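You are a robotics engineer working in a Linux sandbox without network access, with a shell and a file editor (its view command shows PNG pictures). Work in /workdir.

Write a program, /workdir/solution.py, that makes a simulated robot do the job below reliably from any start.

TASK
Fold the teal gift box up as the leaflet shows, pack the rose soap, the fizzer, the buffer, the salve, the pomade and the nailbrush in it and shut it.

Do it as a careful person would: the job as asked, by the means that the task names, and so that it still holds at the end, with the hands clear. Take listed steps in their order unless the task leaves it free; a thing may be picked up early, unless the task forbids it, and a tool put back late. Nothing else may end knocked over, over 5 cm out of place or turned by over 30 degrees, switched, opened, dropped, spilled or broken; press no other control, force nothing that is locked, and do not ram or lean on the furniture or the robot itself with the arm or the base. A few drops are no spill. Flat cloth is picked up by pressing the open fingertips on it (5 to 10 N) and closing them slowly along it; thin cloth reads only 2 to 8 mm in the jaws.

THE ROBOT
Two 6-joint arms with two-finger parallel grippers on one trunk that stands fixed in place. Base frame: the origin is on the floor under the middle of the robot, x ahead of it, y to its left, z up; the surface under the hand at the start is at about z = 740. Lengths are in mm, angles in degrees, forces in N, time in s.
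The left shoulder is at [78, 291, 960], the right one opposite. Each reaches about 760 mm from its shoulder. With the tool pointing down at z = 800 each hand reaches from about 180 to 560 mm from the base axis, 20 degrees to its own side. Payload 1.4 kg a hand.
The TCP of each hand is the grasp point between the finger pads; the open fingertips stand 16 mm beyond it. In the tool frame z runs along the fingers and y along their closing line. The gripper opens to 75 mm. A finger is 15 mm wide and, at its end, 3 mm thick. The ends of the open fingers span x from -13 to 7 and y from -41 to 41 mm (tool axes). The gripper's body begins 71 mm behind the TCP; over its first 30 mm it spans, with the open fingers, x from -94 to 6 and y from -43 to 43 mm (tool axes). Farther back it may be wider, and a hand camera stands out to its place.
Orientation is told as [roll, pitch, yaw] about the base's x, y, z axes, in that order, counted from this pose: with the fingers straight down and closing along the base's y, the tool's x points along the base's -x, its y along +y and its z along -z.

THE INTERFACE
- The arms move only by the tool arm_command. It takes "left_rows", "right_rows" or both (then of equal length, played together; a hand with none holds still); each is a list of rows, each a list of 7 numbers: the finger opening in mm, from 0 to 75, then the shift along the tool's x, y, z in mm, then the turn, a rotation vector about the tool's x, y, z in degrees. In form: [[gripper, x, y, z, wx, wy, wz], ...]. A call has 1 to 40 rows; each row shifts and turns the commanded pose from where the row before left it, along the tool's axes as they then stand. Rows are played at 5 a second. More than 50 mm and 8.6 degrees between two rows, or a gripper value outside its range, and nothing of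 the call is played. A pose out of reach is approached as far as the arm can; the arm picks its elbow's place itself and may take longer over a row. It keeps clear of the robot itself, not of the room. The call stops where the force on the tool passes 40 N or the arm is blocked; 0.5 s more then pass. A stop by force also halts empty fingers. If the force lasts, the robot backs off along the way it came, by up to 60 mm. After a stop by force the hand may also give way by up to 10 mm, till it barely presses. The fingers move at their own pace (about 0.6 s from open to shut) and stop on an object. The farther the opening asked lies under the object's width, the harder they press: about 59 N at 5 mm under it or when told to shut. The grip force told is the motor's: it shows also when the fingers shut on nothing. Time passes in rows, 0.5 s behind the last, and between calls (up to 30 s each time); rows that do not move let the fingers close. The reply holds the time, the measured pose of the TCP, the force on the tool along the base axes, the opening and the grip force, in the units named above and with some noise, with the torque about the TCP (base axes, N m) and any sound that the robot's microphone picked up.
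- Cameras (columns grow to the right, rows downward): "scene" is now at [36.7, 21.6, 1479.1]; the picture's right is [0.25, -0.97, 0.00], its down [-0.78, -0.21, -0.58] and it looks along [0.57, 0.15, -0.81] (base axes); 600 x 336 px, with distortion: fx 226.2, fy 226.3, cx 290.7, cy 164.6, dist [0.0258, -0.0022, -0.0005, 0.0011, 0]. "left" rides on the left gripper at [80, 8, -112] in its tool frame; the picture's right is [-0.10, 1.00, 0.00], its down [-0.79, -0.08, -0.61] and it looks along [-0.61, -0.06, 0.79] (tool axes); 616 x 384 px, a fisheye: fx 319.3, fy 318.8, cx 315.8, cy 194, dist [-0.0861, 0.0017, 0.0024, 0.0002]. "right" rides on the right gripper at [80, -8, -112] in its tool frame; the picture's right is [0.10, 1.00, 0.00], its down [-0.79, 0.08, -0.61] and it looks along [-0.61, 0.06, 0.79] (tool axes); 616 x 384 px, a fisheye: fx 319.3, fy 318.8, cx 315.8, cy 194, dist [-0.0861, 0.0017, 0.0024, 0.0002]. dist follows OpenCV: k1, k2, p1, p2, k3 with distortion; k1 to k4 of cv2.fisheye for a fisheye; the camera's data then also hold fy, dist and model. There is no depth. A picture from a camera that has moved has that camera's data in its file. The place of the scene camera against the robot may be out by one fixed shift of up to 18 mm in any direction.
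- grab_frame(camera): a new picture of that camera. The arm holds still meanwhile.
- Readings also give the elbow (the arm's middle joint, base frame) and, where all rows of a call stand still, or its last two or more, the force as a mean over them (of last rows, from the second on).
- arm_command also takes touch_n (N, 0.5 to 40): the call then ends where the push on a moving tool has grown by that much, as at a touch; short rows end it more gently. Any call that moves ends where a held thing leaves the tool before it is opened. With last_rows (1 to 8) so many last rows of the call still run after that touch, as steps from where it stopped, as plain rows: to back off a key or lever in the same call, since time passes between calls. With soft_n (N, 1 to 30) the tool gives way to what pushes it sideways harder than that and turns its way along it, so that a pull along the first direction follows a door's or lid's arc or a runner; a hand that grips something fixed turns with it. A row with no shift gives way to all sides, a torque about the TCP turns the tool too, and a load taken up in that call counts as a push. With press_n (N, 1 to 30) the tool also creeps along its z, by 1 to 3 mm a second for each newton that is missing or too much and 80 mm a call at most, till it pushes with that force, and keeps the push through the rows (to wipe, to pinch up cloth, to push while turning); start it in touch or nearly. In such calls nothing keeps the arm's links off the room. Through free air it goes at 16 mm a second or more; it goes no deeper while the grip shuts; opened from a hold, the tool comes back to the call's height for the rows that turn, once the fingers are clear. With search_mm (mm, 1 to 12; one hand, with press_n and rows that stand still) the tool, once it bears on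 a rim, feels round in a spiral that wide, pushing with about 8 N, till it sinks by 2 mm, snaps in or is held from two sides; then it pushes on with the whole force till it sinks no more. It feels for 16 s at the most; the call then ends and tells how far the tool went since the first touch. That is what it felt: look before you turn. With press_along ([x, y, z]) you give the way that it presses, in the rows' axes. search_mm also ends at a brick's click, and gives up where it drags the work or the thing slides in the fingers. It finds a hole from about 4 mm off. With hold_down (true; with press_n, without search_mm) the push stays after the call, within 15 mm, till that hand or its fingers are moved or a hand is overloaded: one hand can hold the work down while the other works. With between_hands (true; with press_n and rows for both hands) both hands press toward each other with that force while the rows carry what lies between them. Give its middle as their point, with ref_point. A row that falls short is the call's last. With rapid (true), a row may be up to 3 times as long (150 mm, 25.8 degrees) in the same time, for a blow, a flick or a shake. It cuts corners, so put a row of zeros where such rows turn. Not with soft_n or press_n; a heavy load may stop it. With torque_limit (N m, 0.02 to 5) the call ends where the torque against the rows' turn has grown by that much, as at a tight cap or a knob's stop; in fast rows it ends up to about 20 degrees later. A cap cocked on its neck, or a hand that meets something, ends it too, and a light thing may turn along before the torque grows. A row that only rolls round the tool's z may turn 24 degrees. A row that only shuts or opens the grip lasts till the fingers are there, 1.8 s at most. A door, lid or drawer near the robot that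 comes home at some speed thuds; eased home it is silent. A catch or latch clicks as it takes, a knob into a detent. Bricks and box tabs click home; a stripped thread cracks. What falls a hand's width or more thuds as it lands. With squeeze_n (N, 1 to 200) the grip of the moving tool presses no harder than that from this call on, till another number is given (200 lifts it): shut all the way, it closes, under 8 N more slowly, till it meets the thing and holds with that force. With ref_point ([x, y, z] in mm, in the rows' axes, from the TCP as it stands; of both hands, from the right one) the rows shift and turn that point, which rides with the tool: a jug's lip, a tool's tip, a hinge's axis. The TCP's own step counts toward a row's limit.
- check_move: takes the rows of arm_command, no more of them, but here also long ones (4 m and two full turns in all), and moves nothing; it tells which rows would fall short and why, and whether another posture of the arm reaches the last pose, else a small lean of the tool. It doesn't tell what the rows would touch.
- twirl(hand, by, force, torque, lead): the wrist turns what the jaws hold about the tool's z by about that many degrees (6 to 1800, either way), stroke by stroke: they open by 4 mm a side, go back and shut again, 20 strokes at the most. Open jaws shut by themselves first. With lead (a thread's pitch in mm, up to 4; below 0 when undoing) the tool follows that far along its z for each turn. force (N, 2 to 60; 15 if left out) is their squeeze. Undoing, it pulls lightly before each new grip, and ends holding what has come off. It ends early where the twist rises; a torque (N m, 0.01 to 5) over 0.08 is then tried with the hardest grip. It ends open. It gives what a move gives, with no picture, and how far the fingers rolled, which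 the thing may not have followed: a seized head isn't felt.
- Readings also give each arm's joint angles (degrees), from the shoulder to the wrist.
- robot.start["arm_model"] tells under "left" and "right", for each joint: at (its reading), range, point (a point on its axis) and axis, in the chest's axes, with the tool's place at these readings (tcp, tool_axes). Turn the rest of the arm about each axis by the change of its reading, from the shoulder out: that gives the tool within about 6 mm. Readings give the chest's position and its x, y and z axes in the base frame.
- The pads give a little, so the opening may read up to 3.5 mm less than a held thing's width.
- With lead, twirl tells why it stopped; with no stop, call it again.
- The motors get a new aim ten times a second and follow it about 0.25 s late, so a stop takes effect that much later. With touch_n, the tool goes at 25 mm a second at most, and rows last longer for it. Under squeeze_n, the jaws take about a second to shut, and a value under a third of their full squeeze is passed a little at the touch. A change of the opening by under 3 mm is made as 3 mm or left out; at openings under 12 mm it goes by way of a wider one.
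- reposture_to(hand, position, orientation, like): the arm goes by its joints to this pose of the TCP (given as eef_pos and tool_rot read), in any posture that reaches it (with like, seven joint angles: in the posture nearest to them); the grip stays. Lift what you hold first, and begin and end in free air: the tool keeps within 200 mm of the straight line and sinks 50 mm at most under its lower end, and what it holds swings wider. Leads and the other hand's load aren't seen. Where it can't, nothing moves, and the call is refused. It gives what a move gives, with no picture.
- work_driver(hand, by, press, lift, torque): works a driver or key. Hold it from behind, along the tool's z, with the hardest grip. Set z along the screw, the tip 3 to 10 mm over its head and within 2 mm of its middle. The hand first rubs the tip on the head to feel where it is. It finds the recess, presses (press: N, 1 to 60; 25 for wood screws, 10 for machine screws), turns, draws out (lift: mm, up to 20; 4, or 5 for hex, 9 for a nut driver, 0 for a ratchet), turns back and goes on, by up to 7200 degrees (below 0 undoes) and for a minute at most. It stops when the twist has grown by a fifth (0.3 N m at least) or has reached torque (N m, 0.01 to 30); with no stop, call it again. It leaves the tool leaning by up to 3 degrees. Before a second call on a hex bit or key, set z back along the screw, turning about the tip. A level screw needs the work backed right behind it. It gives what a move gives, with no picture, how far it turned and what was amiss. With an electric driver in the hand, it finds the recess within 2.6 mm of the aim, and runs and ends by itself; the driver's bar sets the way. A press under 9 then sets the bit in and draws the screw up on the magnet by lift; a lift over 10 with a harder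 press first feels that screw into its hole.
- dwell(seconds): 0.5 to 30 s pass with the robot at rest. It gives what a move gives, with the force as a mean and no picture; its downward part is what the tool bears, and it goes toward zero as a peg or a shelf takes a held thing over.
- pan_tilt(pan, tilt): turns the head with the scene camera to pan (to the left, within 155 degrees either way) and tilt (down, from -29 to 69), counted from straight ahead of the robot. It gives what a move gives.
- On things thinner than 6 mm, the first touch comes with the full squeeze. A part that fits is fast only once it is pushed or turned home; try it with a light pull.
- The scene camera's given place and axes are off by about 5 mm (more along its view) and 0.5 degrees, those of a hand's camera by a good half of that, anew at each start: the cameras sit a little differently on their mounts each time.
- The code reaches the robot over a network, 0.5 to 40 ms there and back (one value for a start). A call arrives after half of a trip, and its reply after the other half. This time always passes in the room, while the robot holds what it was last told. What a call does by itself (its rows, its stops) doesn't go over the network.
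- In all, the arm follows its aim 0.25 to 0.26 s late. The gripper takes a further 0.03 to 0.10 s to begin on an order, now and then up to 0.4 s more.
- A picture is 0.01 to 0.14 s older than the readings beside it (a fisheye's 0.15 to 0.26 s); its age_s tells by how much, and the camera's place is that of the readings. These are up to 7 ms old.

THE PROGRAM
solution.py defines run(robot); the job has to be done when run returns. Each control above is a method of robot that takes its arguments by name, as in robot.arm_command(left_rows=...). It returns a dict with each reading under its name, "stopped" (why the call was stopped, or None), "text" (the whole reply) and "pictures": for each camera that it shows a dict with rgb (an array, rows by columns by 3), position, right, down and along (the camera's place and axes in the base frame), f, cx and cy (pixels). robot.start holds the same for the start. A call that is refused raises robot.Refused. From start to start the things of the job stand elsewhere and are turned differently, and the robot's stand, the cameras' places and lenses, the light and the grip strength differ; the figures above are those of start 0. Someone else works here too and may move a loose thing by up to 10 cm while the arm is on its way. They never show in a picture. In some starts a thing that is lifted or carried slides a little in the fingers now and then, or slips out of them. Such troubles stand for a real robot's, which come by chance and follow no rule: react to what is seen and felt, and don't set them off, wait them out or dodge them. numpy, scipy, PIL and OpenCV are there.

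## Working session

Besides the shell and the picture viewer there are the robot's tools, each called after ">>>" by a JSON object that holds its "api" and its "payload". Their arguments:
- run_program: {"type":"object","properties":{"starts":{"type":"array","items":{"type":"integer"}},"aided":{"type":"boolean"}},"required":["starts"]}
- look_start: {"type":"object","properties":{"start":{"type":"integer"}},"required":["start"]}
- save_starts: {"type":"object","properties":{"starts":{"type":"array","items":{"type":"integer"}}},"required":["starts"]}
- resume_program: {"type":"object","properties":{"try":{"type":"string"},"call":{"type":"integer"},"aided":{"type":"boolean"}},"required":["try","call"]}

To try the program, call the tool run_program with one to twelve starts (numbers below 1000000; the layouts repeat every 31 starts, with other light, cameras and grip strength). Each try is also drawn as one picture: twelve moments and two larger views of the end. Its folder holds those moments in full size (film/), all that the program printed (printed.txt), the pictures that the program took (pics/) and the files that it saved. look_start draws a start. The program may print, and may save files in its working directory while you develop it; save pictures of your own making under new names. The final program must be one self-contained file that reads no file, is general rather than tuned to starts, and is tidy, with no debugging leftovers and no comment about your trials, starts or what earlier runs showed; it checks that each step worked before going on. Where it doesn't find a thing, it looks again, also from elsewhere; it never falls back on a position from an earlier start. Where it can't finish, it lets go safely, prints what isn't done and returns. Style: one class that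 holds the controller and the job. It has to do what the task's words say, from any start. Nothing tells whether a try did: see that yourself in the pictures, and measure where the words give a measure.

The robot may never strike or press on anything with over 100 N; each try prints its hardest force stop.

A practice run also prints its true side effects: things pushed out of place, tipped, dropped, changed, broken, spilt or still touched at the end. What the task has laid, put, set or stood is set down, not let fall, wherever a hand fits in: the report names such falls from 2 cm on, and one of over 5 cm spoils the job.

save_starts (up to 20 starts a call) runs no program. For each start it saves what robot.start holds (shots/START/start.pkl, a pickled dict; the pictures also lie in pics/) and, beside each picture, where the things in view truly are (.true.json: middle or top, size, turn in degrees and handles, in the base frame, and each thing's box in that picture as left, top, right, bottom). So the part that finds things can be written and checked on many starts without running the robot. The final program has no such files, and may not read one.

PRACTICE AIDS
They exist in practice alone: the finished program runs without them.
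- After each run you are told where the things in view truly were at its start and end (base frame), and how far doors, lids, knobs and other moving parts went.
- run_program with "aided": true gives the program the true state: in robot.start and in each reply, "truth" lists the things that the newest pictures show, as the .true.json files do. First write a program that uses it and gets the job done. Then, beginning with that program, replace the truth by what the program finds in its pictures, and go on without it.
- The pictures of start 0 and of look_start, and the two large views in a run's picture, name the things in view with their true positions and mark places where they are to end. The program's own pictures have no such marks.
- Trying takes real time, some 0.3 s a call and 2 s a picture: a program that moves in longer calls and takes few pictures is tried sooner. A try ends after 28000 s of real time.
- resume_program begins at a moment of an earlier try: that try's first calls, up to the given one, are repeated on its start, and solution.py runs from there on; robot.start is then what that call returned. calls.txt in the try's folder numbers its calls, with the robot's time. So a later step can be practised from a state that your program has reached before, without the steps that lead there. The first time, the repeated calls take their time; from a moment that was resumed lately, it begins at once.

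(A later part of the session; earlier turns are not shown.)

```bash
cd /workdir && cat src/a_head.py
```

```text
"""Fold the teal mailer box, pack the six toiletries in it and shut it.

Lengths are in mm, angles in degrees, forces in N.  The box frame has its origin under
the middle of the box's floor, x away from the robot, y toward the lid and z up.
"""
import re
from contextlib import suppress
from functools import partial
from itertools import product
from types import SimpleNamespace

import cv2
import numpy as np
from scipy.optimize import least_squares
from scipy.spatial.transform import Rotation

EX, EY, EZ = np.eye(3)
TABLE = 740.0
DECK_X, DECK_Z = 180.0, 893.0  # front edge of the robot's deck
SIDE = {"left": 1.0, "right": -1.0}
SHOULDER = {hand: np.array([60.0, 300.0 * side, 960.0]) for hand, side in SIDE.items()}
OTHER = {"left": "right", "right": "left"}

TIP = np.array([0.0, 0.0, 16.0])  # between the fingertips, in tool axes
PAD = np.array([0.0, 0.0, 8.0])  # where the fingers hold an item
JOINT_LOW = np.array([-148.0, -88.0, 18.0, -88.0, 2.0, -118.0])
JOINT_HIGH = np.array([148.0, 118.0, 150.0, 88.0, 178.0, 118.0])
PARKED = np.array([-45.0, 5.0, 92.0, 75.0, 90.0, 0.0])
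JOINT_FRICTION = np.array([0.28, 0.72, 0.55, 0.42, 0.40, 0.45])  # lag it causes
JOINT_STIFFNESS = np.array([80.0, 80.0, 80.0, 10.0, 10.0, 10.0])  # N m / rad
JOINT_GIVE = np.array([0.02, 0.02, 0.03, 0.55, 0.6, 0.6])  # degrees / N m, unseen by the motors
# Arm calibration: joint offsets, base shift, base tilt, sag, camera turn, camera shift.
CAL_MEAN = np.r_[np.zeros(9), 0.0, -1.3, 0.06, 0.05, 0.4, 0.7, np.zeros(6)]
CAL_SPREAD = np.r_[[3.5] * 6, 25, 15, 15, 0.7, 0.7, 0.05, 0.1, 0.3, 0.5, [0.4] * 3, [4.0] * 3]

# An item's slot is its place in the box, ahead and to the left of the middle.  Its look is how
# it shows against the table from afar: lightness, red less green, blue less green, and strength.
ITEM_FIELDS = "name", "length", "width", "height", "round", "slot", "look"
ITEMS = [
    ("rose soap", 52, 34, 20, False, (0, -29), (0.19, 0.13, 0.21, 0.30)),
    ("fizzer", 36, 36, 20, False, (54, -35), (0.12, -0.02, 0.36, 0.32)),
    ("salve", 36, 36, 18, True, (-54, -35), (0.25, -0.05, 0.11, 0.23)),
    ("pomade", 42, 42, 19, True, (0, 33), (0.16, -0.15, 0.07, 0.30)),
    ("buffer", 56, 24, 20, False, (55, 28), (0.02, -0.19, 0.28, 0.31)),
    ("nailbrush", 60, 28, 13, False, (-55, 27), (-0.34, 0.03, -0.06, 0.17)),
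]
LOOK_SPREAD = np.array([0.08, 0.025, 0.03, 0.04])
MAP = np.dstack(np.mgrid[150:900:2.5, -720:720:2.5])  # x and y of the table map's cells

# Where the box is worked on: its least x, its least distance behind the table's edge, and its y.
STATIONS = {
    "far wall": (375, 55, -40),
    "near wall": (410, 113, -40),
    "ears": (375, 45, -10),
    "front wall": (380, 80, -10),
    "far wing": (400, 60, -105),
    "near wing": (400, 108, -105),
    "flap": (400, 60, -105),
    "lid": (390, 50, -80),
    "packing": (375, 62, 0),
}

DARK = 22.0  # colours cannot be told below this brightness
CARD = 3.0
GENTLE = 10.0  # squeeze on the items
ASIDE = 42.0  # x at which one hand works the front wall, to leave room for the other
# Ways to grip a flat panel: how much lower than the other the finger at its edge is, and squeeze.
PRIES = [(3.6, 13.0), (4.3, 13.0), (3.8, 22.0), (2.7, 13.0)]
# The lid's edges: the angle that each should rest at, and the most that it is folded by.
LID_EDGES = [("near wing", 93, 170), ("far wing", 93, 170), ("flap", 54, 108)]
LOW = 34.0  # a panel raised by less than this does not slide up a finger
ABOVE = 0.0, 75.0, 65.0, 45.0  # roll, opening, height and offset of a pinch held over its crease


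def unit(v):
    v = np.asarray(v, float)
    return v / np.linalg.norm(v, axis=-1, keepdims=True)


def cos(a):
    return np.cos(np.radians(a))


def sin(a):
    return np.sin(np.radians(a))


def turn(vector):
    """Matrix of a rotation vector."""
    return cv2.Rodrigues(np.radians(np.asarray(vector, float)))[0]


def turn_vector(matrix):
    return Rotation.from_matrix(matrix).as_rotvec(degrees=True)


def tool_axes(along, camera_side):
    """Tool orientation from the way the fingers point and the side its camera is on."""
    z = unit(along)
    x = unit(camera_side - np.dot(camera_side, z) * z)
    return np.column_stack([x, np.cross(z, x), z])


def frame(axes, origin):
    T = np.eye(4)
    T[:3, :3], T[:3, 3] = axes, origin
    return T


def place(T, points):
    return np.asarray(points, float) @ T[:3, :3].T + T[:3, 3]


def inverse_kinematics(hand, p, R):
    """Joint angles of the nominal arm for a TCP pose, None if it is too far."""
    s, x, z = SIDE[hand], R[:, 0], R[:, 2]
    wrist = p - 166.2 * z - 44.0 * x - SHOULDER[hand]
    azimuth = np.arctan2(wrist[1], wrist[0])
    out = np.array([np.cos(azimuth), np.sin(azimuth), 0.0])
    across = np.array([-out[1], out[0], 0.0])
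    pitch = np.arctan2(z @ out, z[2]) % (2 * np.pi)
    r = wrist @ out - 73.9 * np.sin(pitch) - 20.0
    h = wrist[2] - 73.9 * np.cos(pitch)
    bend = (r * r + h * h - 264.0**2 - 252.2**2) / (2 * 264.0 * 252.2)
    if abs(bend) > 1:
        return None
    elbow = np.arccos(bend)
    q2 = np.arctan2(r, h) - np.arctan2(252.2 * np.sin(elbow), 264.0 + 252.2 * bend)
    q3 = elbow + np.radians(13.76)
    lean = np.arcsin(np.clip(z @ across, -1, 1))
    link = out * np.sin(pitch) + EZ * np.cos(pitch)
    x0 = out * np.cos(pitch) - EZ * np.sin(pitch)
    y0 = across * np.cos(lean) - link * np.sin(lean)
    roll = np.arctan2(x @ y0, x @ x0)
    return np.degrees([-s * azimuth, q2, q3, pitch - q2 - q3, np.pi / 2 + s * lean, -s * roll])


def forward_kinematics(hand, q):
    """TCP, tool axes, joint places and joint axes of the nominal arm."""
    s = SIDE[hand]
    out = np.array([cos(q[0]), -s * sin(q[0]), 0.0])
    across = np.array([-out[1], out[0], 0.0])
    pitch = q[1] + q[2] + q[3]
    upper, fore, link, x0 = (
        out * sin(a) + EZ * cos(a) for a in (q[1], q[1] + q[2] - 13.76, pitch, pitch + 90)
    )
    foot = SHOULDER[hand]
    places = np.cumsum([foot, 20.0 * out, 264.0 * upper, 252.2 * fore, 73.9 * link, 0 * out], 0)
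    lean = s * (q[4] - 90)
    z = link * cos(lean) + across * sin(lean)
    y0 = across * cos(lean) - link * sin(lean)
    x, y = x0 * cos(q[5]) - s * y0 * sin(q[5]), y0 * cos(q[5]) + s * x0 * sin(q[5])
    axes = np.array([-s * EZ, across, across, across, -s * x0, -s * z])
    return places[4] + 166.2 * z + 44.0 * x, np.column_stack([x, y, z]), places, axes


def joint_errors(hand, q, cal):
    """True minus read joint angles: fixed offsets and the sag under the arm's weight."""
    _, R, places, axes = forward_kinematics(hand, q)
    middles = np.vstack([(places[1:4] + places[2:5]) / 2, places[4] + R @ [10.0, 0.0, 62.0]])
    weights = np.array([1.3, 0.9, 0.45, 1.15]) * 9.81e-3
    errors = cal[:6].copy()
    for j in range(1, 5):
        lever = weights[j - 1 :] @ (middles[j - 1 :] - places[j])
        errors[j] += cal[10 + j] * (lever[0] * axes[j, 1] - lever[1] * axes[j, 0])
    return errors


def true_pose(hand, q, cal):
    """Calibrated TCP, tool axes and joint places for joint readings."""
    p, R, places, _ = forward_kinematics(hand, q + joint_errors(hand, q, cal))
    tilt = turn([cal[9], cal[10], 0.0])
    T = frame(tilt, places[0] + cal[6:9] - tilt @ places[0])
    return place(T, p), tilt @ R, place(T, places)


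def true_joints(hand, p, R, cal):
    """Joint readings that put the real TCP at a pose, None if it is too far."""
    tilt = turn([cal[9], cal[10], 0.0])
    foot = SHOULDER[hand]
    q = inverse_kinematics(hand, tilt.T @ (p - foot - cal[6:9]) + foot, tilt.T @ R)
    return None if q is None else q - joint_errors(hand, q - cal[:6], cal)


def joint_margin(q):
    return -99.0 if q is None else min((q - JOINT_LOW).min(), (JOINT_HIGH - q).min())


def arm_spheres(hand, q, cal, opening):
    """Rows of x, y, z, radius that cover fingers, gripper, camera and arm."""
    s = SIDE[hand]
    spheres = []
    for back in (3, 10, 18, 27, 38, 52, 70):
        radius = 2.5 + 0.15 * back
        for x in np.linspace(9 - radius, radius - 5 - 0.69 * back, 2 if back < 15 else 4):
            y = opening / 2 + radius - 1
            spheres += [(x, y, 16 - back, radius), (x, -y, 16 - back, radius)]
    for y in np.linspace(-1, 1, 11) * (opening / 2 + 18):
        spheres += [(0, y, -70, 8), (-86, y, -66, 8)]
    spheres += [(x, y, -86, 17) for x in (-79, -56, -32, -9) for y in (-28, 0, 28)]
    spheres += [(-44, 0, z, 32) for z in (-112, -138, -164)]
    spheres += [(x, 8 * s, -127, 9) for x in range(0, 72, 12)] + [(88, 8 * s, -122, 22)]
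    spheres = np.array(spheres, float)
    p, R, places = true_pose(hand, q, cal)
    spheres[:, :3] = spheres[:, :3] @ R.T + p
    motor = s * forward_kinematics(hand, q)[3][4]
    links = [(*(places[4] + 50 * motor), 33), (*((places[3] + places[4]) / 2 + 30 * motor), 30)]
    links += [(*c, 40) for c in np.linspace(places[3], places[2], 8)]
    links += [(*c, 50) for c in np.linspace(places[2], places[1], 6)]
    return np.vstack([spheres, links])


def make_panels():
    """The flat blank: each panel's parent, crease, outward direction, length and outline."""

    def mirrored(points):
        return [(-x, y) for x, y in points[::-1]]

    def panel(parent, crease, outward, outline):
        outline = np.array(outline, float)
        return SimpleNamespace(
            parent=parent,
            crease=np.array([*crease, CARD / 2]),
            outward=np.array([*outward, 0.0]),
            length=((outline - crease) @ outward).max(),
            outline=outline,
        )

    middle = {
        "floor": (None, 0.0, 1, [(96.5, -81.6), (96.5, 81.6)]),
        "front wall": ("floor", -81.6, -1, [(97.7, -130.7), (97.7, -81.6)]),
        "rim": ("front wall", -130.7, -1, [(94, -137.3), (94, -130.7)]),
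        "inner wall": ("rim", -137.3, -1, [(91, -183.3), (94, -137.3)]),
        "back wall": ("floor", 81.6, 1, [(95.5, 81.6), (95.5, 130.6)]),
        "lid": ("back wall", 130.6, 1, [(92, 130.6), (92, 283.7)]),
        "flap": ("lid", 283.7, 1, [(87, 283.7), (75, 324.7)]),
    }
    panels = {
        name: panel(parent, (0, y), (0, way), half + mirrored(half))
        for name, (parent, y, way, half) in middle.items()
    }
    wall = [(96.5, -78), (145.6, -78), (145.6, 78), (96.5, 78)]
    front_ear = [(99, -78), (99, -137.5), (133, -137.5), (144, -119), (144, -78)]
    back_ear = [(99, 78), (144, 78), (144, 117), (133, 134.5), (99, 134.5)]
    wing = [(92, 137.5), (100, 139.5), (108, 144), (117.5, 154.5), (133, 181), (133, 261)]
    for side, s, shape in (("near", -1, mirrored), ("far", 1, list)):
        name = side + " wall"
        panels[name] = panel("floor", (96.5 * s, 0), (s, 0), shape(wall))
        panels[side + " front ear"] = panel(name, (121 * s, -78), (0, -1), shape(front_ear))
        panels[side + " back ear"] = panel(name, (121 * s, 78), (0, 1), shape(back_ear))
        panels[side + " wing"] = panel("lid", (92 * s, 221), (s, 0), shape(wing + [(92, 276.5)]))
    return panels


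PANELS = make_panels()
CREASES = list(PANELS)[1:]
TRAY = ["front wall", "rim", "inner wall", "near wall", "far wall"]
TRAY += ["near front ear", "far front ear"]  # the panels that the tabs lock square


def panel_frames(box, angles):
    """For each panel the transform from the flat blank to where it is folded to."""
    frames = {"floor": box}
    for name in CREASES:
        panel = PANELS[name]
        R = turn(angles[name] * np.array([panel.outward[1], -panel.outward[0], 0.0]))
        frames[name] = frames[panel.parent] @ frame(R, panel.crease - R @ panel.crease)
    return frames


def make_edges():
    """Points and outward normals along every panel's outline, and the panels' face planes."""
    points, normals, owners, planes = [], [], [], []
    carried = np.zeros((len(PANELS), len(CREASES)))
    for index, (name, panel) in enumerate(PANELS.items()):
        faces = [(0, 0, -1, 0)]
        for a, b in zip(panel.outline, np.roll(panel.outline, -1, 0)):
            length = np.linalg.norm(b - a)
            normal = np.array([b[1] - a[1], a[0] - b[0]]) / length
            faces.append((*normal, 0, -normal @ a))
            for t in np.linspace(3, length - 3, max(1, int(length / 5))):
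                x, y = a + (b - a) * t / length
                on_tab = y < -183 and 42 < abs(x) < 80
                if not on_tab:
                    points.append((x, y, CARD / 2))
                    normals.append((*normal, 0))
                    owners.append(index)
        planes.append(faces + [(0, 0, 1, -CARD)] * (9 - len(faces)))
        while name != "floor":
            carried[index, CREASES.index(name)] = 1
            name = PANELS[name].parent
    points, normals, planes = np.array(points), np.array(normals), np.array(planes, float)
    beyond = planes[..., :3] @ (points + 0.5 * normals).T + planes[..., 3:]
    return SimpleNamespace(
        points=points,
        normals=normals,
        owners=np.array(owners),
        creased=(beyond < 0).all(1).any(0),
        planes=planes,
        carried=carried,
    )


EDGES = make_edges()


def card_points(frames):
    """Points along the outlines of all panels."""
    T = np.array(list(frames.values()))[EDGES.owners]
    return np.einsum("nij,nj->ni", T[:, :3, :3], EDGES.points) + T[:, :3, 3]


def card_distance(frames, points):
    """How far points are at least from the nearest panel."""
    planes = EDGES.planes @ np.linalg.inv(list(frames.values()))
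    return (planes[..., :3] @ points.T + planes[..., 3:]).max(1).min(0)


def cast(eye, rays, frames):
    """Distance along each ray to each panel, infinite for a miss."""
    planes = EDGES.planes @ np.linalg.inv(list(frames.values()))
    slope = planes[..., :3] @ rays.T
    t = -(planes @ [*eye, 1.0])[..., None] / (slope + 1e-12)
    enter = np.where(slope < 0, t, 0.0).max(1)
    leave = np.where(slope >= 0, t, np.inf).min(1)
    return np.where(enter < leave, enter, np.inf)


def project(view, points):
    """Pixels of points of the room."""
    X = (np.asarray(points, float) - view.eye) @ view.axes
    k = view.distortion
    if view.fisheye:
        r = np.hypot(X[..., 0], X[..., 1]) + 1e-9
        t = np.minimum(np.arctan2(r, X[..., 2]), 1.5)
        flat = X[..., :2] * (t * np.polyval([*k[3::-1], 1], t * t) / r)[..., None]
    else:
        x, y = (X[..., i] / np.maximum(X[..., 2], 1) for i in (0, 1))
        r2 = np.minimum(x * x + y * y, 4)
        gain = np.polyval([k[4], k[1], k[0], 1], r2) + 2 * (k[2] * y + k[3] * x)
        flat = np.stack([x * gain + k[3] * r2, y * gain + k[2] * r2], -1)
    return flat * view.focal + view.centre


def sight_lines(view, pixels):
    """Unit rays through pixels, in the room's axes."""
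    pixels = np.asarray(pixels, float).reshape(-1, 1, 2)
    K = np.diag([*view.focal, 1.0])
    K[:2, 2] = view.centre
    if view.fisheye:
        flat = cv2.fisheye.undistortPoints(pixels, K, view.distortion[:4])
    else:
        flat = cv2.undistortPoints(pixels, K, view.distortion)
    return unit(np.column_stack([flat[:, 0], np.ones(len(flat))])) @ view.axes.T


def at_height(view, rays, z):
    return view.eye + rays * ((z - view.eye[2]) / np.minimum(rays[:, 2], -1e-3))[:, None]


def sample(image, pixels):
    pixels = pixels.astype(np.float32)
    return cv2.remap(image, pixels[..., 0], pixels[..., 1], cv2.INTER_LINEAR, None, 1)


def unhidden(view, rays):
    """Which rays lie in the picture and pass clear of the robot's arms and deck."""
    pixels = project(view, view.eye + 100 * rays)
    inside = ((pixels > 5) & (pixels < np.array(view.rgb.shape[1::-1]) - 6)).all(1)
    offsets = view.arms[:, :3] - view.eye
    distances = np.linalg.norm(offsets, axis=1)
    outside = distances > view.arms[:, 3] + 15
    widths = (view.arms[outside, 3] + 2) / distances[outside] + 0.01
    hidden = (rays @ unit(offsets[outside]).T > np.sqrt(1 - widths**2)).any(1)
    if not view.fisheye:
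        hidden |= at_height(view, rays, DECK_Z)[:, 0] < DECK_X
    return inside & ~hidden & (rays @ view.axes[:, 2] > 0.5)


def outline(view, frames):
    """The points where teal should be seen to end, at the background or at a dark cut edge.

    Gives the points, the directions away from the teal, the panels they move with and
    whether the end is a clear one rather than a thin line between two teal faces.
    """
    T, middle = np.array(list(frames.values()))[EDGES.owners], card_points(frames)
    shown = unhidden(view, unit(middle - view.eye))
    shown[0] |= not shown.any()  # OpenCV takes no empty arrays
    T, middle, owners = T[shown], middle[shown], EDGES.owners[shown]
    side = np.einsum("nij,nj->ni", T[:, :3, :3], EDGES.normals[shown])
    rays, distances = unit(middle - view.eye), np.linalg.norm(middle - view.eye, axis=1)
    facing = (rays * T[:, :3, 2]).sum(1)
    face = -T[:, :3, 2] * np.sign(facing)[:, None] * CARD / 2
    away = unit(np.cross(np.cross(side, face), rays) + 1e-9)
    away *= np.sign((away * (side - face * ((rays * side).sum(1) < 0)[:, None])).sum(1))[:, None]
    cut = np.maximum(-2 * (away * face).sum(1), 0) / distances
    inside, brink, *behind = (
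        cast(view.eye, unit(middle + face - view.eye) + away * gap[:, None], frames).min(0)
        for gap in (0 * cut - 0.022, 0 * cut - 0.008, cut + 0.003, cut + 0.014)
    )
    seen, wide = np.min(behind, 0) > distances + 10, cut * view.focal[0] > 3.5
    lit = sample(view.rgb, project(view, middle + face - 2 * away)[None])[0].max(1) > DARK
    shaded = (face[:, 2] < 0.1) & (not view.fisheye)
    creased, alone = EDGES.creased[shown], np.isinf(behind).all(0)
    bare = np.isfinite(inside) & (np.minimum(inside, brink) > 0.85 * distances)
    first = seen & lit & ~shaded & bare & (alone | ~creased)
    second = seen & (wide | shaded) & np.isfinite(behind).all(0) & ~creased
    face[creased & (cut > 0)] *= -1
    return (
        np.vstack([(middle + face)[first], (middle - face)[second]]),
        np.vstack([away[first], -away[second]]),
        np.r_[owners[first], owners[second]],
        np.r_[(wide | alone)[first], wide[second]],
    )


def find_edges(view, points, away, free, reach):
    """Look across each expected edge for the real one.  Gives its pixel and if it was found."""
    pixels = project(view, points)
    across = unit(project(view, points + away) - pixels)
    steps = np.arange(-reach - 3, reach + 3.1, 0.5)
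    lines = pixels[:, None] + across[:, None] * steps[:, None]
    tint, teal = sample(view.rgb, lines) @ [-1.0, 0.5, 0.5], sample(view.teal, lines) > 0.5
    drop = tint[:, 4:-8] - tint[:, 8:-4]
    drop = np.where(free[:, None], drop, abs(drop))
    peak = (drop >= np.roll(drop, 1, 1)) & (drop >= np.roll(drop, -1, 1))
    contrast = np.minimum(drop / (abs(tint[:, :-12]) + 10), 0.6)
    ends = teal[:, :-12] & ~(teal[:, 12:] & free[:, None])
    score = contrast * (ends & peak & (contrast > 0.2))
    best = (score / (1 + (steps[6:-6] / reach) ** 2)).argmax(1)
    rows = np.arange(len(best))
    near = tint[rows[:, None], best[:, None] + np.arange(13)]
    slope = np.diff(near, axis=1) * (near[:, 8] - near[:, 4])[:, None]
    slope = np.maximum(slope - 0.4 * slope.max(1)[:, None], 0) + 1e-9
    offset = steps[best] + slope @ (np.arange(12) * 0.5 + 0.25) / slope.sum(1)
    return pixels + across * offset[:, None], score[rows, best] > 0


def fit_box(view, box, angles, pivot, spread, reaches):
    """Fit the box's pose and crease angles to its edges in one picture.

    spread is how far the guess may be out: three shifts, three turns about pivot, then the
    creases.  reaches are the search distances in pixels, from coarse to fine.
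    """
    change = np.zeros(len(spread))
    fit = SimpleNamespace()
    for reach in (*reaches, None):
        R = turn(change[3:6])
        fit.box = frame(R, pivot + change[:3] - R @ pivot) @ box
        fit.angles = {n: angles[n] + d for n, d in zip(CREASES, change[6:])}
        if reach is None:
            return fit
        frames = panel_frames(fit.box, fit.angles)
        points, away, owners, free = outline(view, frames)
        fit.quality = fit.support = 0.0
        if free.sum() < 25:
            return fit
        pixels, found = find_edges(view, points, away, free, reach)
        found &= free | (reach <= 4)
        if found.sum() < 20:
            return fit
        expected = free.sum()
        points, away, owners, free = points[found], away[found], owners[found], free[found]
        error = (sight_lines(view, pixels[found]) - unit(points - view.eye)) * away
        error = error.sum(1) * view.focal[0]
        gain = away * (view.focal[0] / np.linalg.norm(points - view.eye, axis=1))[:, None]
        J = [*gain.T, *np.radians(np.cross(points - pivot, gain)).T]
        for name, carried in zip(CREASES, EDGES.carried[owners].T):
            T = frames[name]
            arm = points - place(T, PANELS[name].crease)
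            axis = np.cross(T[:3, :3] @ PANELS[name].outward, T[:3, 2])
            J.append(np.radians(np.cross(arm, gain) @ axis) * carried)
        J = np.array(J).T
        step = np.zeros(len(spread))
        for scale in reach * np.array([1.0, 0.5, 0.25, 0.25]):
            weight = np.where(free, 1.0, 0.3) / (1 + ((error - J @ step) / scale) ** 2) ** 2
            fit.information = J.T @ (J * weight[:, None]) * (3 / reach)
            total = fit.information + np.diag(spread**-2.0)
            pull = J.T @ (weight * error) * (3 / reach) - change / spread**2
            step = np.linalg.solve(total, pull)
        change += step
        fit.quality = (free & (abs(error - J @ step) < 1.5)).sum() / expected
        fit.support = (fit.quality - 0.4) * expected
```

```bash
cd /workdir && cat src/a_items.py src/b_motion.py
```

```text
def top_view(view, cells, z):
    """A picture as a map of the plane at height z; rows run along x, columns along y.

    Gives the logarithm of the colours, where the map is teal, and where it is in sight.
    """
    points = np.dstack([cells, np.full(cells.shape[:2], z)])
    pixels = project(view, points)
    seen = np.array([unhidden(view, row) for row in unit(points - view.eye)])
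    return np.log(sample(view.rgb, pixels) + 8), sample(view.teal, pixels) > 0.5, seen


def disc(width):
    return cv2.getStructuringElement(cv2.MORPH_ELLIPSE, (width | 1, width | 1))


def grown(mask, by):
    return cv2.dilate(np.uint8(mask), disc(2 * by)) > 0


def wide_parts(mask, width):
    return cv2.morphologyEx(np.uint8(mask), cv2.MORPH_OPEN, disc(width)) > 0


def blurred(image, width):
    return cv2.GaussianBlur(np.float32(image), (0, 0), width)


def front_edge(light, usable):
    """The x of the last straight step in brightness before the table's middle."""
    step = np.ma.masked_array(light[4:] - light[:-4], ~(usable[4:] & usable[:-4]))
    step = step[:110, abs(MAP[0, :, 1]) < 420]
    strength = np.where(step.count(1) > 40, abs(np.ma.median(step, 1)).filled(0), 1.0)
    last = np.flatnonzero(np.r_[True, strength[1:] > 0.1])[-1]
    first = max(last - 4, 0)
    return MAP[first + strength[first : last + 1].argmax() + 2, 0, 0]


def survey(view):
    """The table's extent and front edge, the leaflet's stand, and small things that stand out."""
    colour, teal, seen = top_view(view, MAP, TABLE)
    soft = blurred(colour, 1.6)
    hue = soft - soft.mean(2, keepdims=True)
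    smooth = np.linalg.norm(np.gradient(soft, axis=(0, 1)), axis=(0, 3)) < 0.035
    light = colour.mean(2)
    edge = front_edge(light, seen & ~grown(teal, 3))
    middle = (abs(MAP - [edge + 170, 0]) < [130, 450]).all(2) & seen & ~teal
    plain = seen & smooth & (np.linalg.norm(hue - np.median(hue[middle], 0), axis=2) < 0.07)
    plain &= (MAP[..., 0] > edge) & (abs(light - np.median(light[middle])) < 0.35)
    count, labels = cv2.connectedComponents(np.uint8(wide_parts(plain, 7)), connectivity=4)
    bare = (np.bincount(labels[middle], minlength=count)[labels] > 500) & (labels > 0)
    if not bare.any():
        raise RuntimeError("the table cannot be made out")
    hull = cv2.convexHull(cv2.findNonZero(np.uint8(bare)))
    top = cv2.fillConvexPoly(np.zeros(bare.shape, np.uint8), hull, 1) > 0
    box = grown(grown(wide_parts(teal, 13), 12) & teal, 3)
    stand = grown(wide_parts(top & seen & ~bare & ~grown(wide_parts(teal, 41), 25), 37), 1)
    known = grown(top, 4) & seen & ~box & ~stand
    ground = blurred(colour * bare[..., None], 10) / (blurred(bare, 10)[..., None] + 1e-9)
    contrast = np.where(known[..., None], np.exp(colour - ground) - 1, 0)
    detail = abs(colour - blurred(colour, 2)).mean(2) * known
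    strength = blurred(np.minimum(3 * contrast.std(2) + detail, 0.35), 5)
    peaks = (strength == cv2.dilate(strength, disc(21))) & (strength > 0.07)
    r, g, b = blurred(contrast, 3.6)[peaks].T
    rays = unit(np.column_stack([MAP[peaks], np.full(len(r), TABLE)]) - view.eye)
    return SimpleNamespace(
        room=MAP[::4, ::4][~grown(~top, 14)[::4, ::4]],
        edge=edge,
        stand=MAP[stand & ~np.roll(stand, 1, 0) & (MAP[..., 0] > 520)],
        spots=at_height(view, rays, TABLE + 11)[:, :2],
        looks=np.column_stack([(r + g + b) / 3, r - g, b - g, strength[peaks]]),
    )


def item_outline(item, yaw):
    """Corners of an item's footprint about its middle."""
    if item.round:
        angles = np.arange(0, 360, 15)
        return np.column_stack([cos(angles), sin(angles)]) * item.width / 2
    corners = np.array([(1, 1), (-1, 1), (-1, -1), (1, -1)]) * [item.length, item.width] / 2
    return corners @ turn(yaw * EZ)[:2, :2].T


def item_distance(item, points):
    """How far points of the table are from an item's footprint."""
    offsets = points[..., :2] - item.spot
    if item.round:
        return np.linalg.norm(offsets, axis=-1) - item.width / 2
    local = offsets @ turn(item.yaw * EZ)[:2, :2]
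    return (abs(local) - [item.length / 2, item.width / 2]).max(-1)


def fit_item(view, item, spot, others=()):
    """Match an item's silhouette near a spot.  Gives how well it stands out, its place and yaw."""

    def filled(points):
        hull = cv2.convexHull(np.int32((points[:, ::-1] + 60) * 16))
        return cv2.fillConvexPoly(np.zeros((121, 121), np.float32), hull, 1, shift=4)

    for reach in (32, 5):
        cells = spot + np.dstack(np.mgrid[-90:91, -90:91])
        colour, teal, seen = top_view(view, cells, TABLE + item.height)
        known = seen & ~grown(teal, 3)
        ground = np.median(colour[known | (known.mean() < 0.4)], 0)
        for other in others:
            known &= item_distance(other, cells) > 3
        hue = (blurred(colour, 1) - ground).std(2)
        detail = blurred(abs(blurred(colour, 0.7) - blurred(colour, 2.5)).mean(2), 1.5)
        strength = np.float32(np.minimum(10 * hue + 5 * detail, 1) * known)
        down = item.height / (view.eye[2] - TABLE)
        matches = []
        for yaw in range(0, 1 if item.round else 180, 4):
            corners = item_outline(item, yaw)
            body = filled(np.vstack([corners, corners + (view.eye[:2] - spot - corners) * down]))
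            inner, ring = body + filled(corners), grown(body, 6) - body
            score = cv2.filter2D(strength, -1, inner / inner.sum() - ring / ring.sum())
            score[abs(cells - spot).max(2) > reach] = -1
            matches.append((score.max(), cells.reshape(-1, 2)[score.argmax()], yaw))
        score, spot, yaw = max(matches, key=lambda match: match[0])
    return score, spot, yaw

class BoxPacker:
    """The two-arm controller and the job.  A step that cannot be done raises RuntimeError."""

    def __init__(self, robot):
        self.robot = robot
        self.reading = robot.start
        self.arms = {}
        for hand in SIDE:
            self.arms[hand] = SimpleNamespace(cal=CAL_MEAN.copy(), opening=75.0, box=None)
            self.resync(hand)
        self.head = np.eye(4)  # correction of the scene camera's given place
        self.box = np.eye(4)  # mirrored when the lid lies to the robot's right
        self.angles = dict.fromkeys(CREASES, 0.0)
        self.worked = set()  # creases that the present step may have changed
        self.clicks = 0
        self.locked = {}  # angles that the tabs have fixed
        self.front_hand, self.lid_hand = "right", "left"
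        self.items = [SimpleNamespace(**dict(zip(ITEM_FIELDS, row)), packed=False) for row in ITEMS]
        self.load = None  # the hand that carries an item, and where it took it
        self.table = None
        self.set_share = 0.68  # share of a fold beyond its elastic range that the card keeps

    # ------------------------------------------------------------------ motion

    def joints(self, hand):
        """Joint readings, made finer by the tool's pose, less what a push bends the arm by."""
        angles = Rotation.from_euler("xyz", self.reading[hand + "_tool_rot"], degrees=True)
        R = angles.as_matrix() @ np.diag([-1.0, 1.0, -1.0])
        fine = inverse_kinematics(hand, np.array(self.reading[hand + "_eef_pos"]), R)
        read = np.delete(self.reading[hand + "_joint angles"], 2)
        read = read if fine is None else np.clip(fine, read - 0.05, read + 0.05)
        return read - self.arms[hand].bend

    def opening(self, hand):
        return self.reading[hand + "_opening"]

    def resync(self, hand):
        """Take the measured pose as the commanded one."""
        arm = self.arms[hand]
        arm.bend, arm.doubtful = np.zeros(6), True
        arm.goal = self.joints(hand)
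        arm.command = forward_kinematics(hand, arm.goal)[:2]
        arm.lead, arm.push, arm.point, arm.queue = np.zeros(6), np.zeros(3), TIP, []

    def abandon(self, hand):
        """Drop a hand's queued moves; its command and its push stay as they are."""
        arm = self.arms[hand]
        arm.goal, arm.lead, arm.queue = self.joints(hand), np.zeros(6), []

    def feel_command(self, hand):
        """After a stop, find the exact command again: moving joints trail it by their friction."""
        arm = self.arms[hand]
        if arm.doubtful:
            arm.doubtful = False
            trails, goal = [], arm.goal
            for way in (1, -1):
                self.add_goal(hand, goal + (way + 1) * JOINT_FRICTION * [1, -1, 1, -1, 1, 1])
                self.play()
                trails.append(inverse_kinematics(hand, *arm.command) - self.joints(hand))
            q = inverse_kinematics(hand, *arm.command) - np.mean(trails, 0)
            arm.command = forward_kinematics(hand, q)[:2]

    def pose(self, hand, point=TIP, q=None):
        """Where a point of the tool is, and the tool's axes."""
        p, R, _ = true_pose(hand, self.joints(hand) if q is None else q, self.arms[hand].cal)
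        return p + R @ point, R

    def solve(self, hand, p, R, point=TIP):
        return true_joints(hand, p - R @ point, R, self.arms[hand].cal)

    def spheres(self, hand, q=None):
        q = self.joints(hand) if q is None else q
        return arm_spheres(hand, q, self.arms[hand].cal, self.opening(hand))

    def force(self, hand):
        """The push at the tool's working point, from how far each joint trails its command."""
        arm = self.arms[hand]
        q = self.joints(hand) + arm.bend
        p, R, places, axes = forward_kinematics(hand, q)
        levers = np.cross(axes, p + R @ arm.point - places) / 1000
        lag = np.degrees(levers) / (JOINT_STIFFNESS * JOINT_FRICTION)[:, None]
        return np.linalg.pinv(lag) @ ((inverse_kinematics(hand, *arm.command) - q) / JOINT_FRICTION)

    def add_row(self, hand):
        """Queue the command that holds the goal against friction and gives the wanted push."""
        arm = self.arms[hand]
        p, R, places, axes = forward_kinematics(hand, arm.goal)
        torque = np.cross(axes, p + R @ arm.point - places) @ arm.push / 1000
        arm.bend = torque * JOINT_GIVE
        q = arm.goal + arm.lead + arm.bend + np.degrees(torque / JOINT_STIFFNESS)
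        p, R = forward_kinematics(hand, np.clip(q, JOINT_LOW, JOINT_HIGH))[:2]
        arm.queue.append((arm.opening, p, R))

    def add_goal(self, hand, q):
        arm = self.arms[hand]
        step = q - arm.goal
        limit = np.maximum(JOINT_FRICTION, abs(arm.lead) - 0.1 * abs(step))
        arm.lead = np.clip(arm.lead + 3 * step, -limit, limit)
        arm.goal = q
        self.add_row(hand)

    def add_line(self, hand, p=None, R=None, point=None, opening=None, push=None, step=15.0):
        """Queue a straight move of a point of the tool; what is not given stays as it is."""
        arm = self.arms[hand]
        arm.point = arm.point if point is None else point
        arm.opening = arm.opening if opening is None else float(np.clip(opening, 0, 75))
        p0, R0 = self.pose(hand, arm.point, arm.goal)
        push0 = arm.push
        shift = np.zeros(3) if p is None else p - p0
        twist = np.zeros(3) if R is None else turn_vector(R0.T @ R)
        more = np.zeros(3) if push is None else push - push0
        rows = [shift / step, twist / min(4, step / 2), more / min(4, step / 2)]
        count = int(np.linalg.norm(rows, axis=1).max()) + 1
        for t in np.arange(1, count + 1) / count:
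            q = self.solve(hand, p0 + shift * t, R0 @ turn(twist * t), arm.point)
            if joint_margin(q) < -5:
                self.play()
                raise RuntimeError(f"the {hand} hand cannot reach")
            arm.push = push0 + more * t
            self.add_goal(hand, q)

    def next_rows(self, hand):
        """The rows that lead through as many of the queued poses as one call takes."""
        arm, rows = self.arms[hand], []
        while len(rows) < min(40, len(arm.queue)):
            (p, R), (opening, p1, R1) = arm.command, arm.queue[len(rows)]
            shift, twist = R.T @ (p1 - p), turn_vector(R.T @ R1)
            parts = max(1, np.linalg.norm(shift) / 48, np.linalg.norm(twist) / 8.4)
            arm.command = p + R @ shift / parts, R @ turn(twist / parts)
            if parts > 1:
                arm.queue.insert(len(rows), (opening, *arm.command))
            rows.append(np.r_[opening, shift / parts, twist / parts].tolist())
        return rows

    def play(self, **options):
        """Send the queued moves of both arms, and check that they were carried out."""
        while any(arm.queue for arm in self.arms.values()):
            commands = [(arm, arm.command) for arm in self.arms.values()]
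            rows = {hand: self.next_rows(hand) for hand in SIDE if self.arms[hand].queue}
            done = max(map(len, rows.values()))
            for hand, own in rows.items():
                own += [[own[-1][0]] + [0.0] * 6] * (done - len(own))
            named = {hand + "_rows": own for hand, own in rows.items()}
            try:
                self.reading = self.robot.arm_command(**named, **options)
            except self.robot.Refused as refusal:
                for arm, command in commands:
                    arm.command, arm.queue = command, []
                raise RuntimeError(refusal) from refusal
            stopped, text = self.reading["stopped"], self.reading["text"]
            self.clicks += text.count("click")
            emptied = re.search(r"stopped in row (\d+).*left the tool", text)
            if emptied:
                done = int(emptied[1]) - 1
            elif stopped or "short by" in text:
                for hand, arm in self.arms.items():
                    self.abandon(hand)
                    arm.doubtful |= hand in rows
                    if stopped or hand in rows and np.linalg.norm(arm.push) < 4:
                        self.resync(hand)
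                raise RuntimeError(stopped or "an arm fell short of its way")
            for hand, arm in self.arms.items():
                arm.queue = arm.queue[done:]
                if emptied:
                    arm.command = forward_kinematics(hand, self.joints(hand) + arm.bend)[:2]
                    arm.doubtful = True
                    self.add_row(hand)

    def grip(self, hand, opening, squeeze=15.0):
        self.arms[hand].opening = float(np.clip(opening, 0, 75))
        self.add_row(hand)
        self.play(squeeze_n=squeeze)

    def move(self, hand, *where, squeeze=None, **how):
        self.add_line(hand, *where, **how)
        self.play(**({"squeeze_n": squeeze} if squeeze else {}))

    def wait(self, seconds=0.5):
        self.reading = self.robot.dwell(seconds=seconds)
        self.clicks += self.reading["text"].count("click")

    def settle(self, hand, tolerance=1.2):
        """Take out what friction has left between the goal and the arm."""
        arm = self.arms[hand]
        for _ in range(3):
            miss = self.pose(hand)[0] - self.pose(hand, q=arm.goal)[0]
            if np.linalg.norm(miss) < tolerance:
                break
            error = arm.goal - self.joints(hand)
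            way = np.sign(error)
            lead = way * np.clip(way * arm.lead + abs(error), 0.7 * JOINT_FRICTION, 3.0)
            arm.lead = np.where(abs(error) < 0.07, arm.lead, lead)
            self.add_row(hand)
            self.play()

    def insist(self, hand, limit, tolerance=2.5):
        """Push harder, up to a limit, until the tool is at its goal.  Tells if it got there."""
        arm = self.arms[hand]
        for last in (False, False, False, False, True):
            miss = self.pose(hand, arm.point, arm.goal)[0] - self.pose(hand, arm.point)[0]
            if last or np.linalg.norm(miss) < tolerance:
                return np.linalg.norm(miss) < tolerance
            p, R, places, axes = forward_kinematics(hand, arm.goal)
            levers = np.cross(axes, p + R @ arm.point - places)
            push = arm.push + np.linalg.solve(levers.T / JOINT_STIFFNESS @ levers, 1000 * miss)
            self.move(hand, push=push * min(1.0, limit / np.linalg.norm(push)), step=3.0)

    def headroom(self, hand, q, height, card):
        """How far the hand is above a height over the table, above the box and above the deck."""
        spheres = self.spheres(hand, q)[:-12]
        x, y, z, radius = *place(np.linalg.inv(self.box), spheres[:, :3]).T, spheres[:, 3]
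        under = (abs(card[:, 1:2] - y) < radius + 25) & (abs(x) < radius + 125)
        floor = np.maximum(height, (under * card[:, 2:]).max(0) + 22)
        floor = np.maximum(floor, (spheres[:, 0] - radius < DECK_X) * (DECK_Z + 22 - TABLE))
        return (z - radius - floor).min()

    def add_swing(self, hand, goal, height=60.0, opening=None):
        """Queue a move by the joints, arched so that the hand passes over everything."""
        if joint_margin(goal) < 0:
            raise RuntimeError(f"the {hand} hand cannot reach")
        arm = self.arms[hand]
        arm.opening = arm.opening if opening is None else opening
        card = card_points(panel_frames(np.eye(4), self.angles))
        count = int(abs((goal - arm.goal) / [3.0, 3.0, 4.0, 5.0, 5.0, 6.0]).max() * 1.3) + 2
        t, up = np.linspace(0, 1, count + 1), np.array([0.0, -1.0, 0.0, 0.0, 0.0, 0.0])
        path = arm.goal + np.outer(t - 0.06 * sin(360 * t), goal - arm.goal)
        needed = [
            next((a for a in range(45) if self.headroom(hand, q + a * up, height, card) > 0), 45)
            for q in path
        ]
        arch = (needed - 2.5 * count * abs(t - t[:, None])).max(1)
        rise = [path[0] + a * up for a in np.arange(2.5, arch[1], 2.5)]
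        fall = [goal + a * up for a in np.arange(0, max(arch[-2], 1), 2.5)[::-1]]
        for q in (*rise, *(path + np.outer(arch, up))[1:-1], *fall):
            self.add_goal(hand, q)

    def park(self, *hands):
        for hand in hands:
            if abs(self.arms[hand].goal - PARKED).max() > 0.01:
                self.add_swing(hand, PARKED, 100.0)
        self.play()
        for hand in hands:
            self.feel_command(hand)

    def box_pose(self, box, at, along, side, offset=np.zeros(3)):
        """Room pose for a pose in the box frame; offset leads from the tip to the point meant."""
        B = box[:3, :3]
        R = tool_axes(B @ along, B @ side)
        return place(box, at), R, TIP + R.T @ B @ offset

    def add_reach(self, hand, *pose, push=None, **how):
        """Queue a straight move in the box frame, as this hand last saw the box."""
        box = self.arms[hand].box
        push = None if push is None else box[:3, :3] @ push
        self.add_line(hand, *self.box_pose(box, *pose), push=push, **how)

    def reach(self, hand, *pose, squeeze=None, **how):
        self.add_reach(hand, *pose, **how)
        self.play(**({"squeeze_n": squeeze} if squeeze else {}))

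    def hover(self, hand, *pose, height=60.0, opening=None):
        self.arms[hand].box = self.box
        self.add_swing(hand, self.solve(hand, *self.box_pose(self.box, *pose)), height, opening)
        self.play()

    def margin(self, hand, *pose):
        return joint_margin(self.solve(hand, *self.box_pose(self.box, *pose)))

    def in_box(self, hand):
        """Where the tool's working point is in the box frame."""
        arm = self.arms[hand]
        return place(np.linalg.inv(arm.box), self.pose(hand, arm.point)[0])

    def lift(self, hand, height=75.0):
        """Stop pressing and go straight up."""
        arm = self.arms[hand]
        self.add_line(hand, push=np.zeros(3))
        p = self.pose(hand, arm.point, arm.goal)[0]
        self.move(hand, np.r_[p[:2], max(p[2], TABLE + height)], step=12.0)
```

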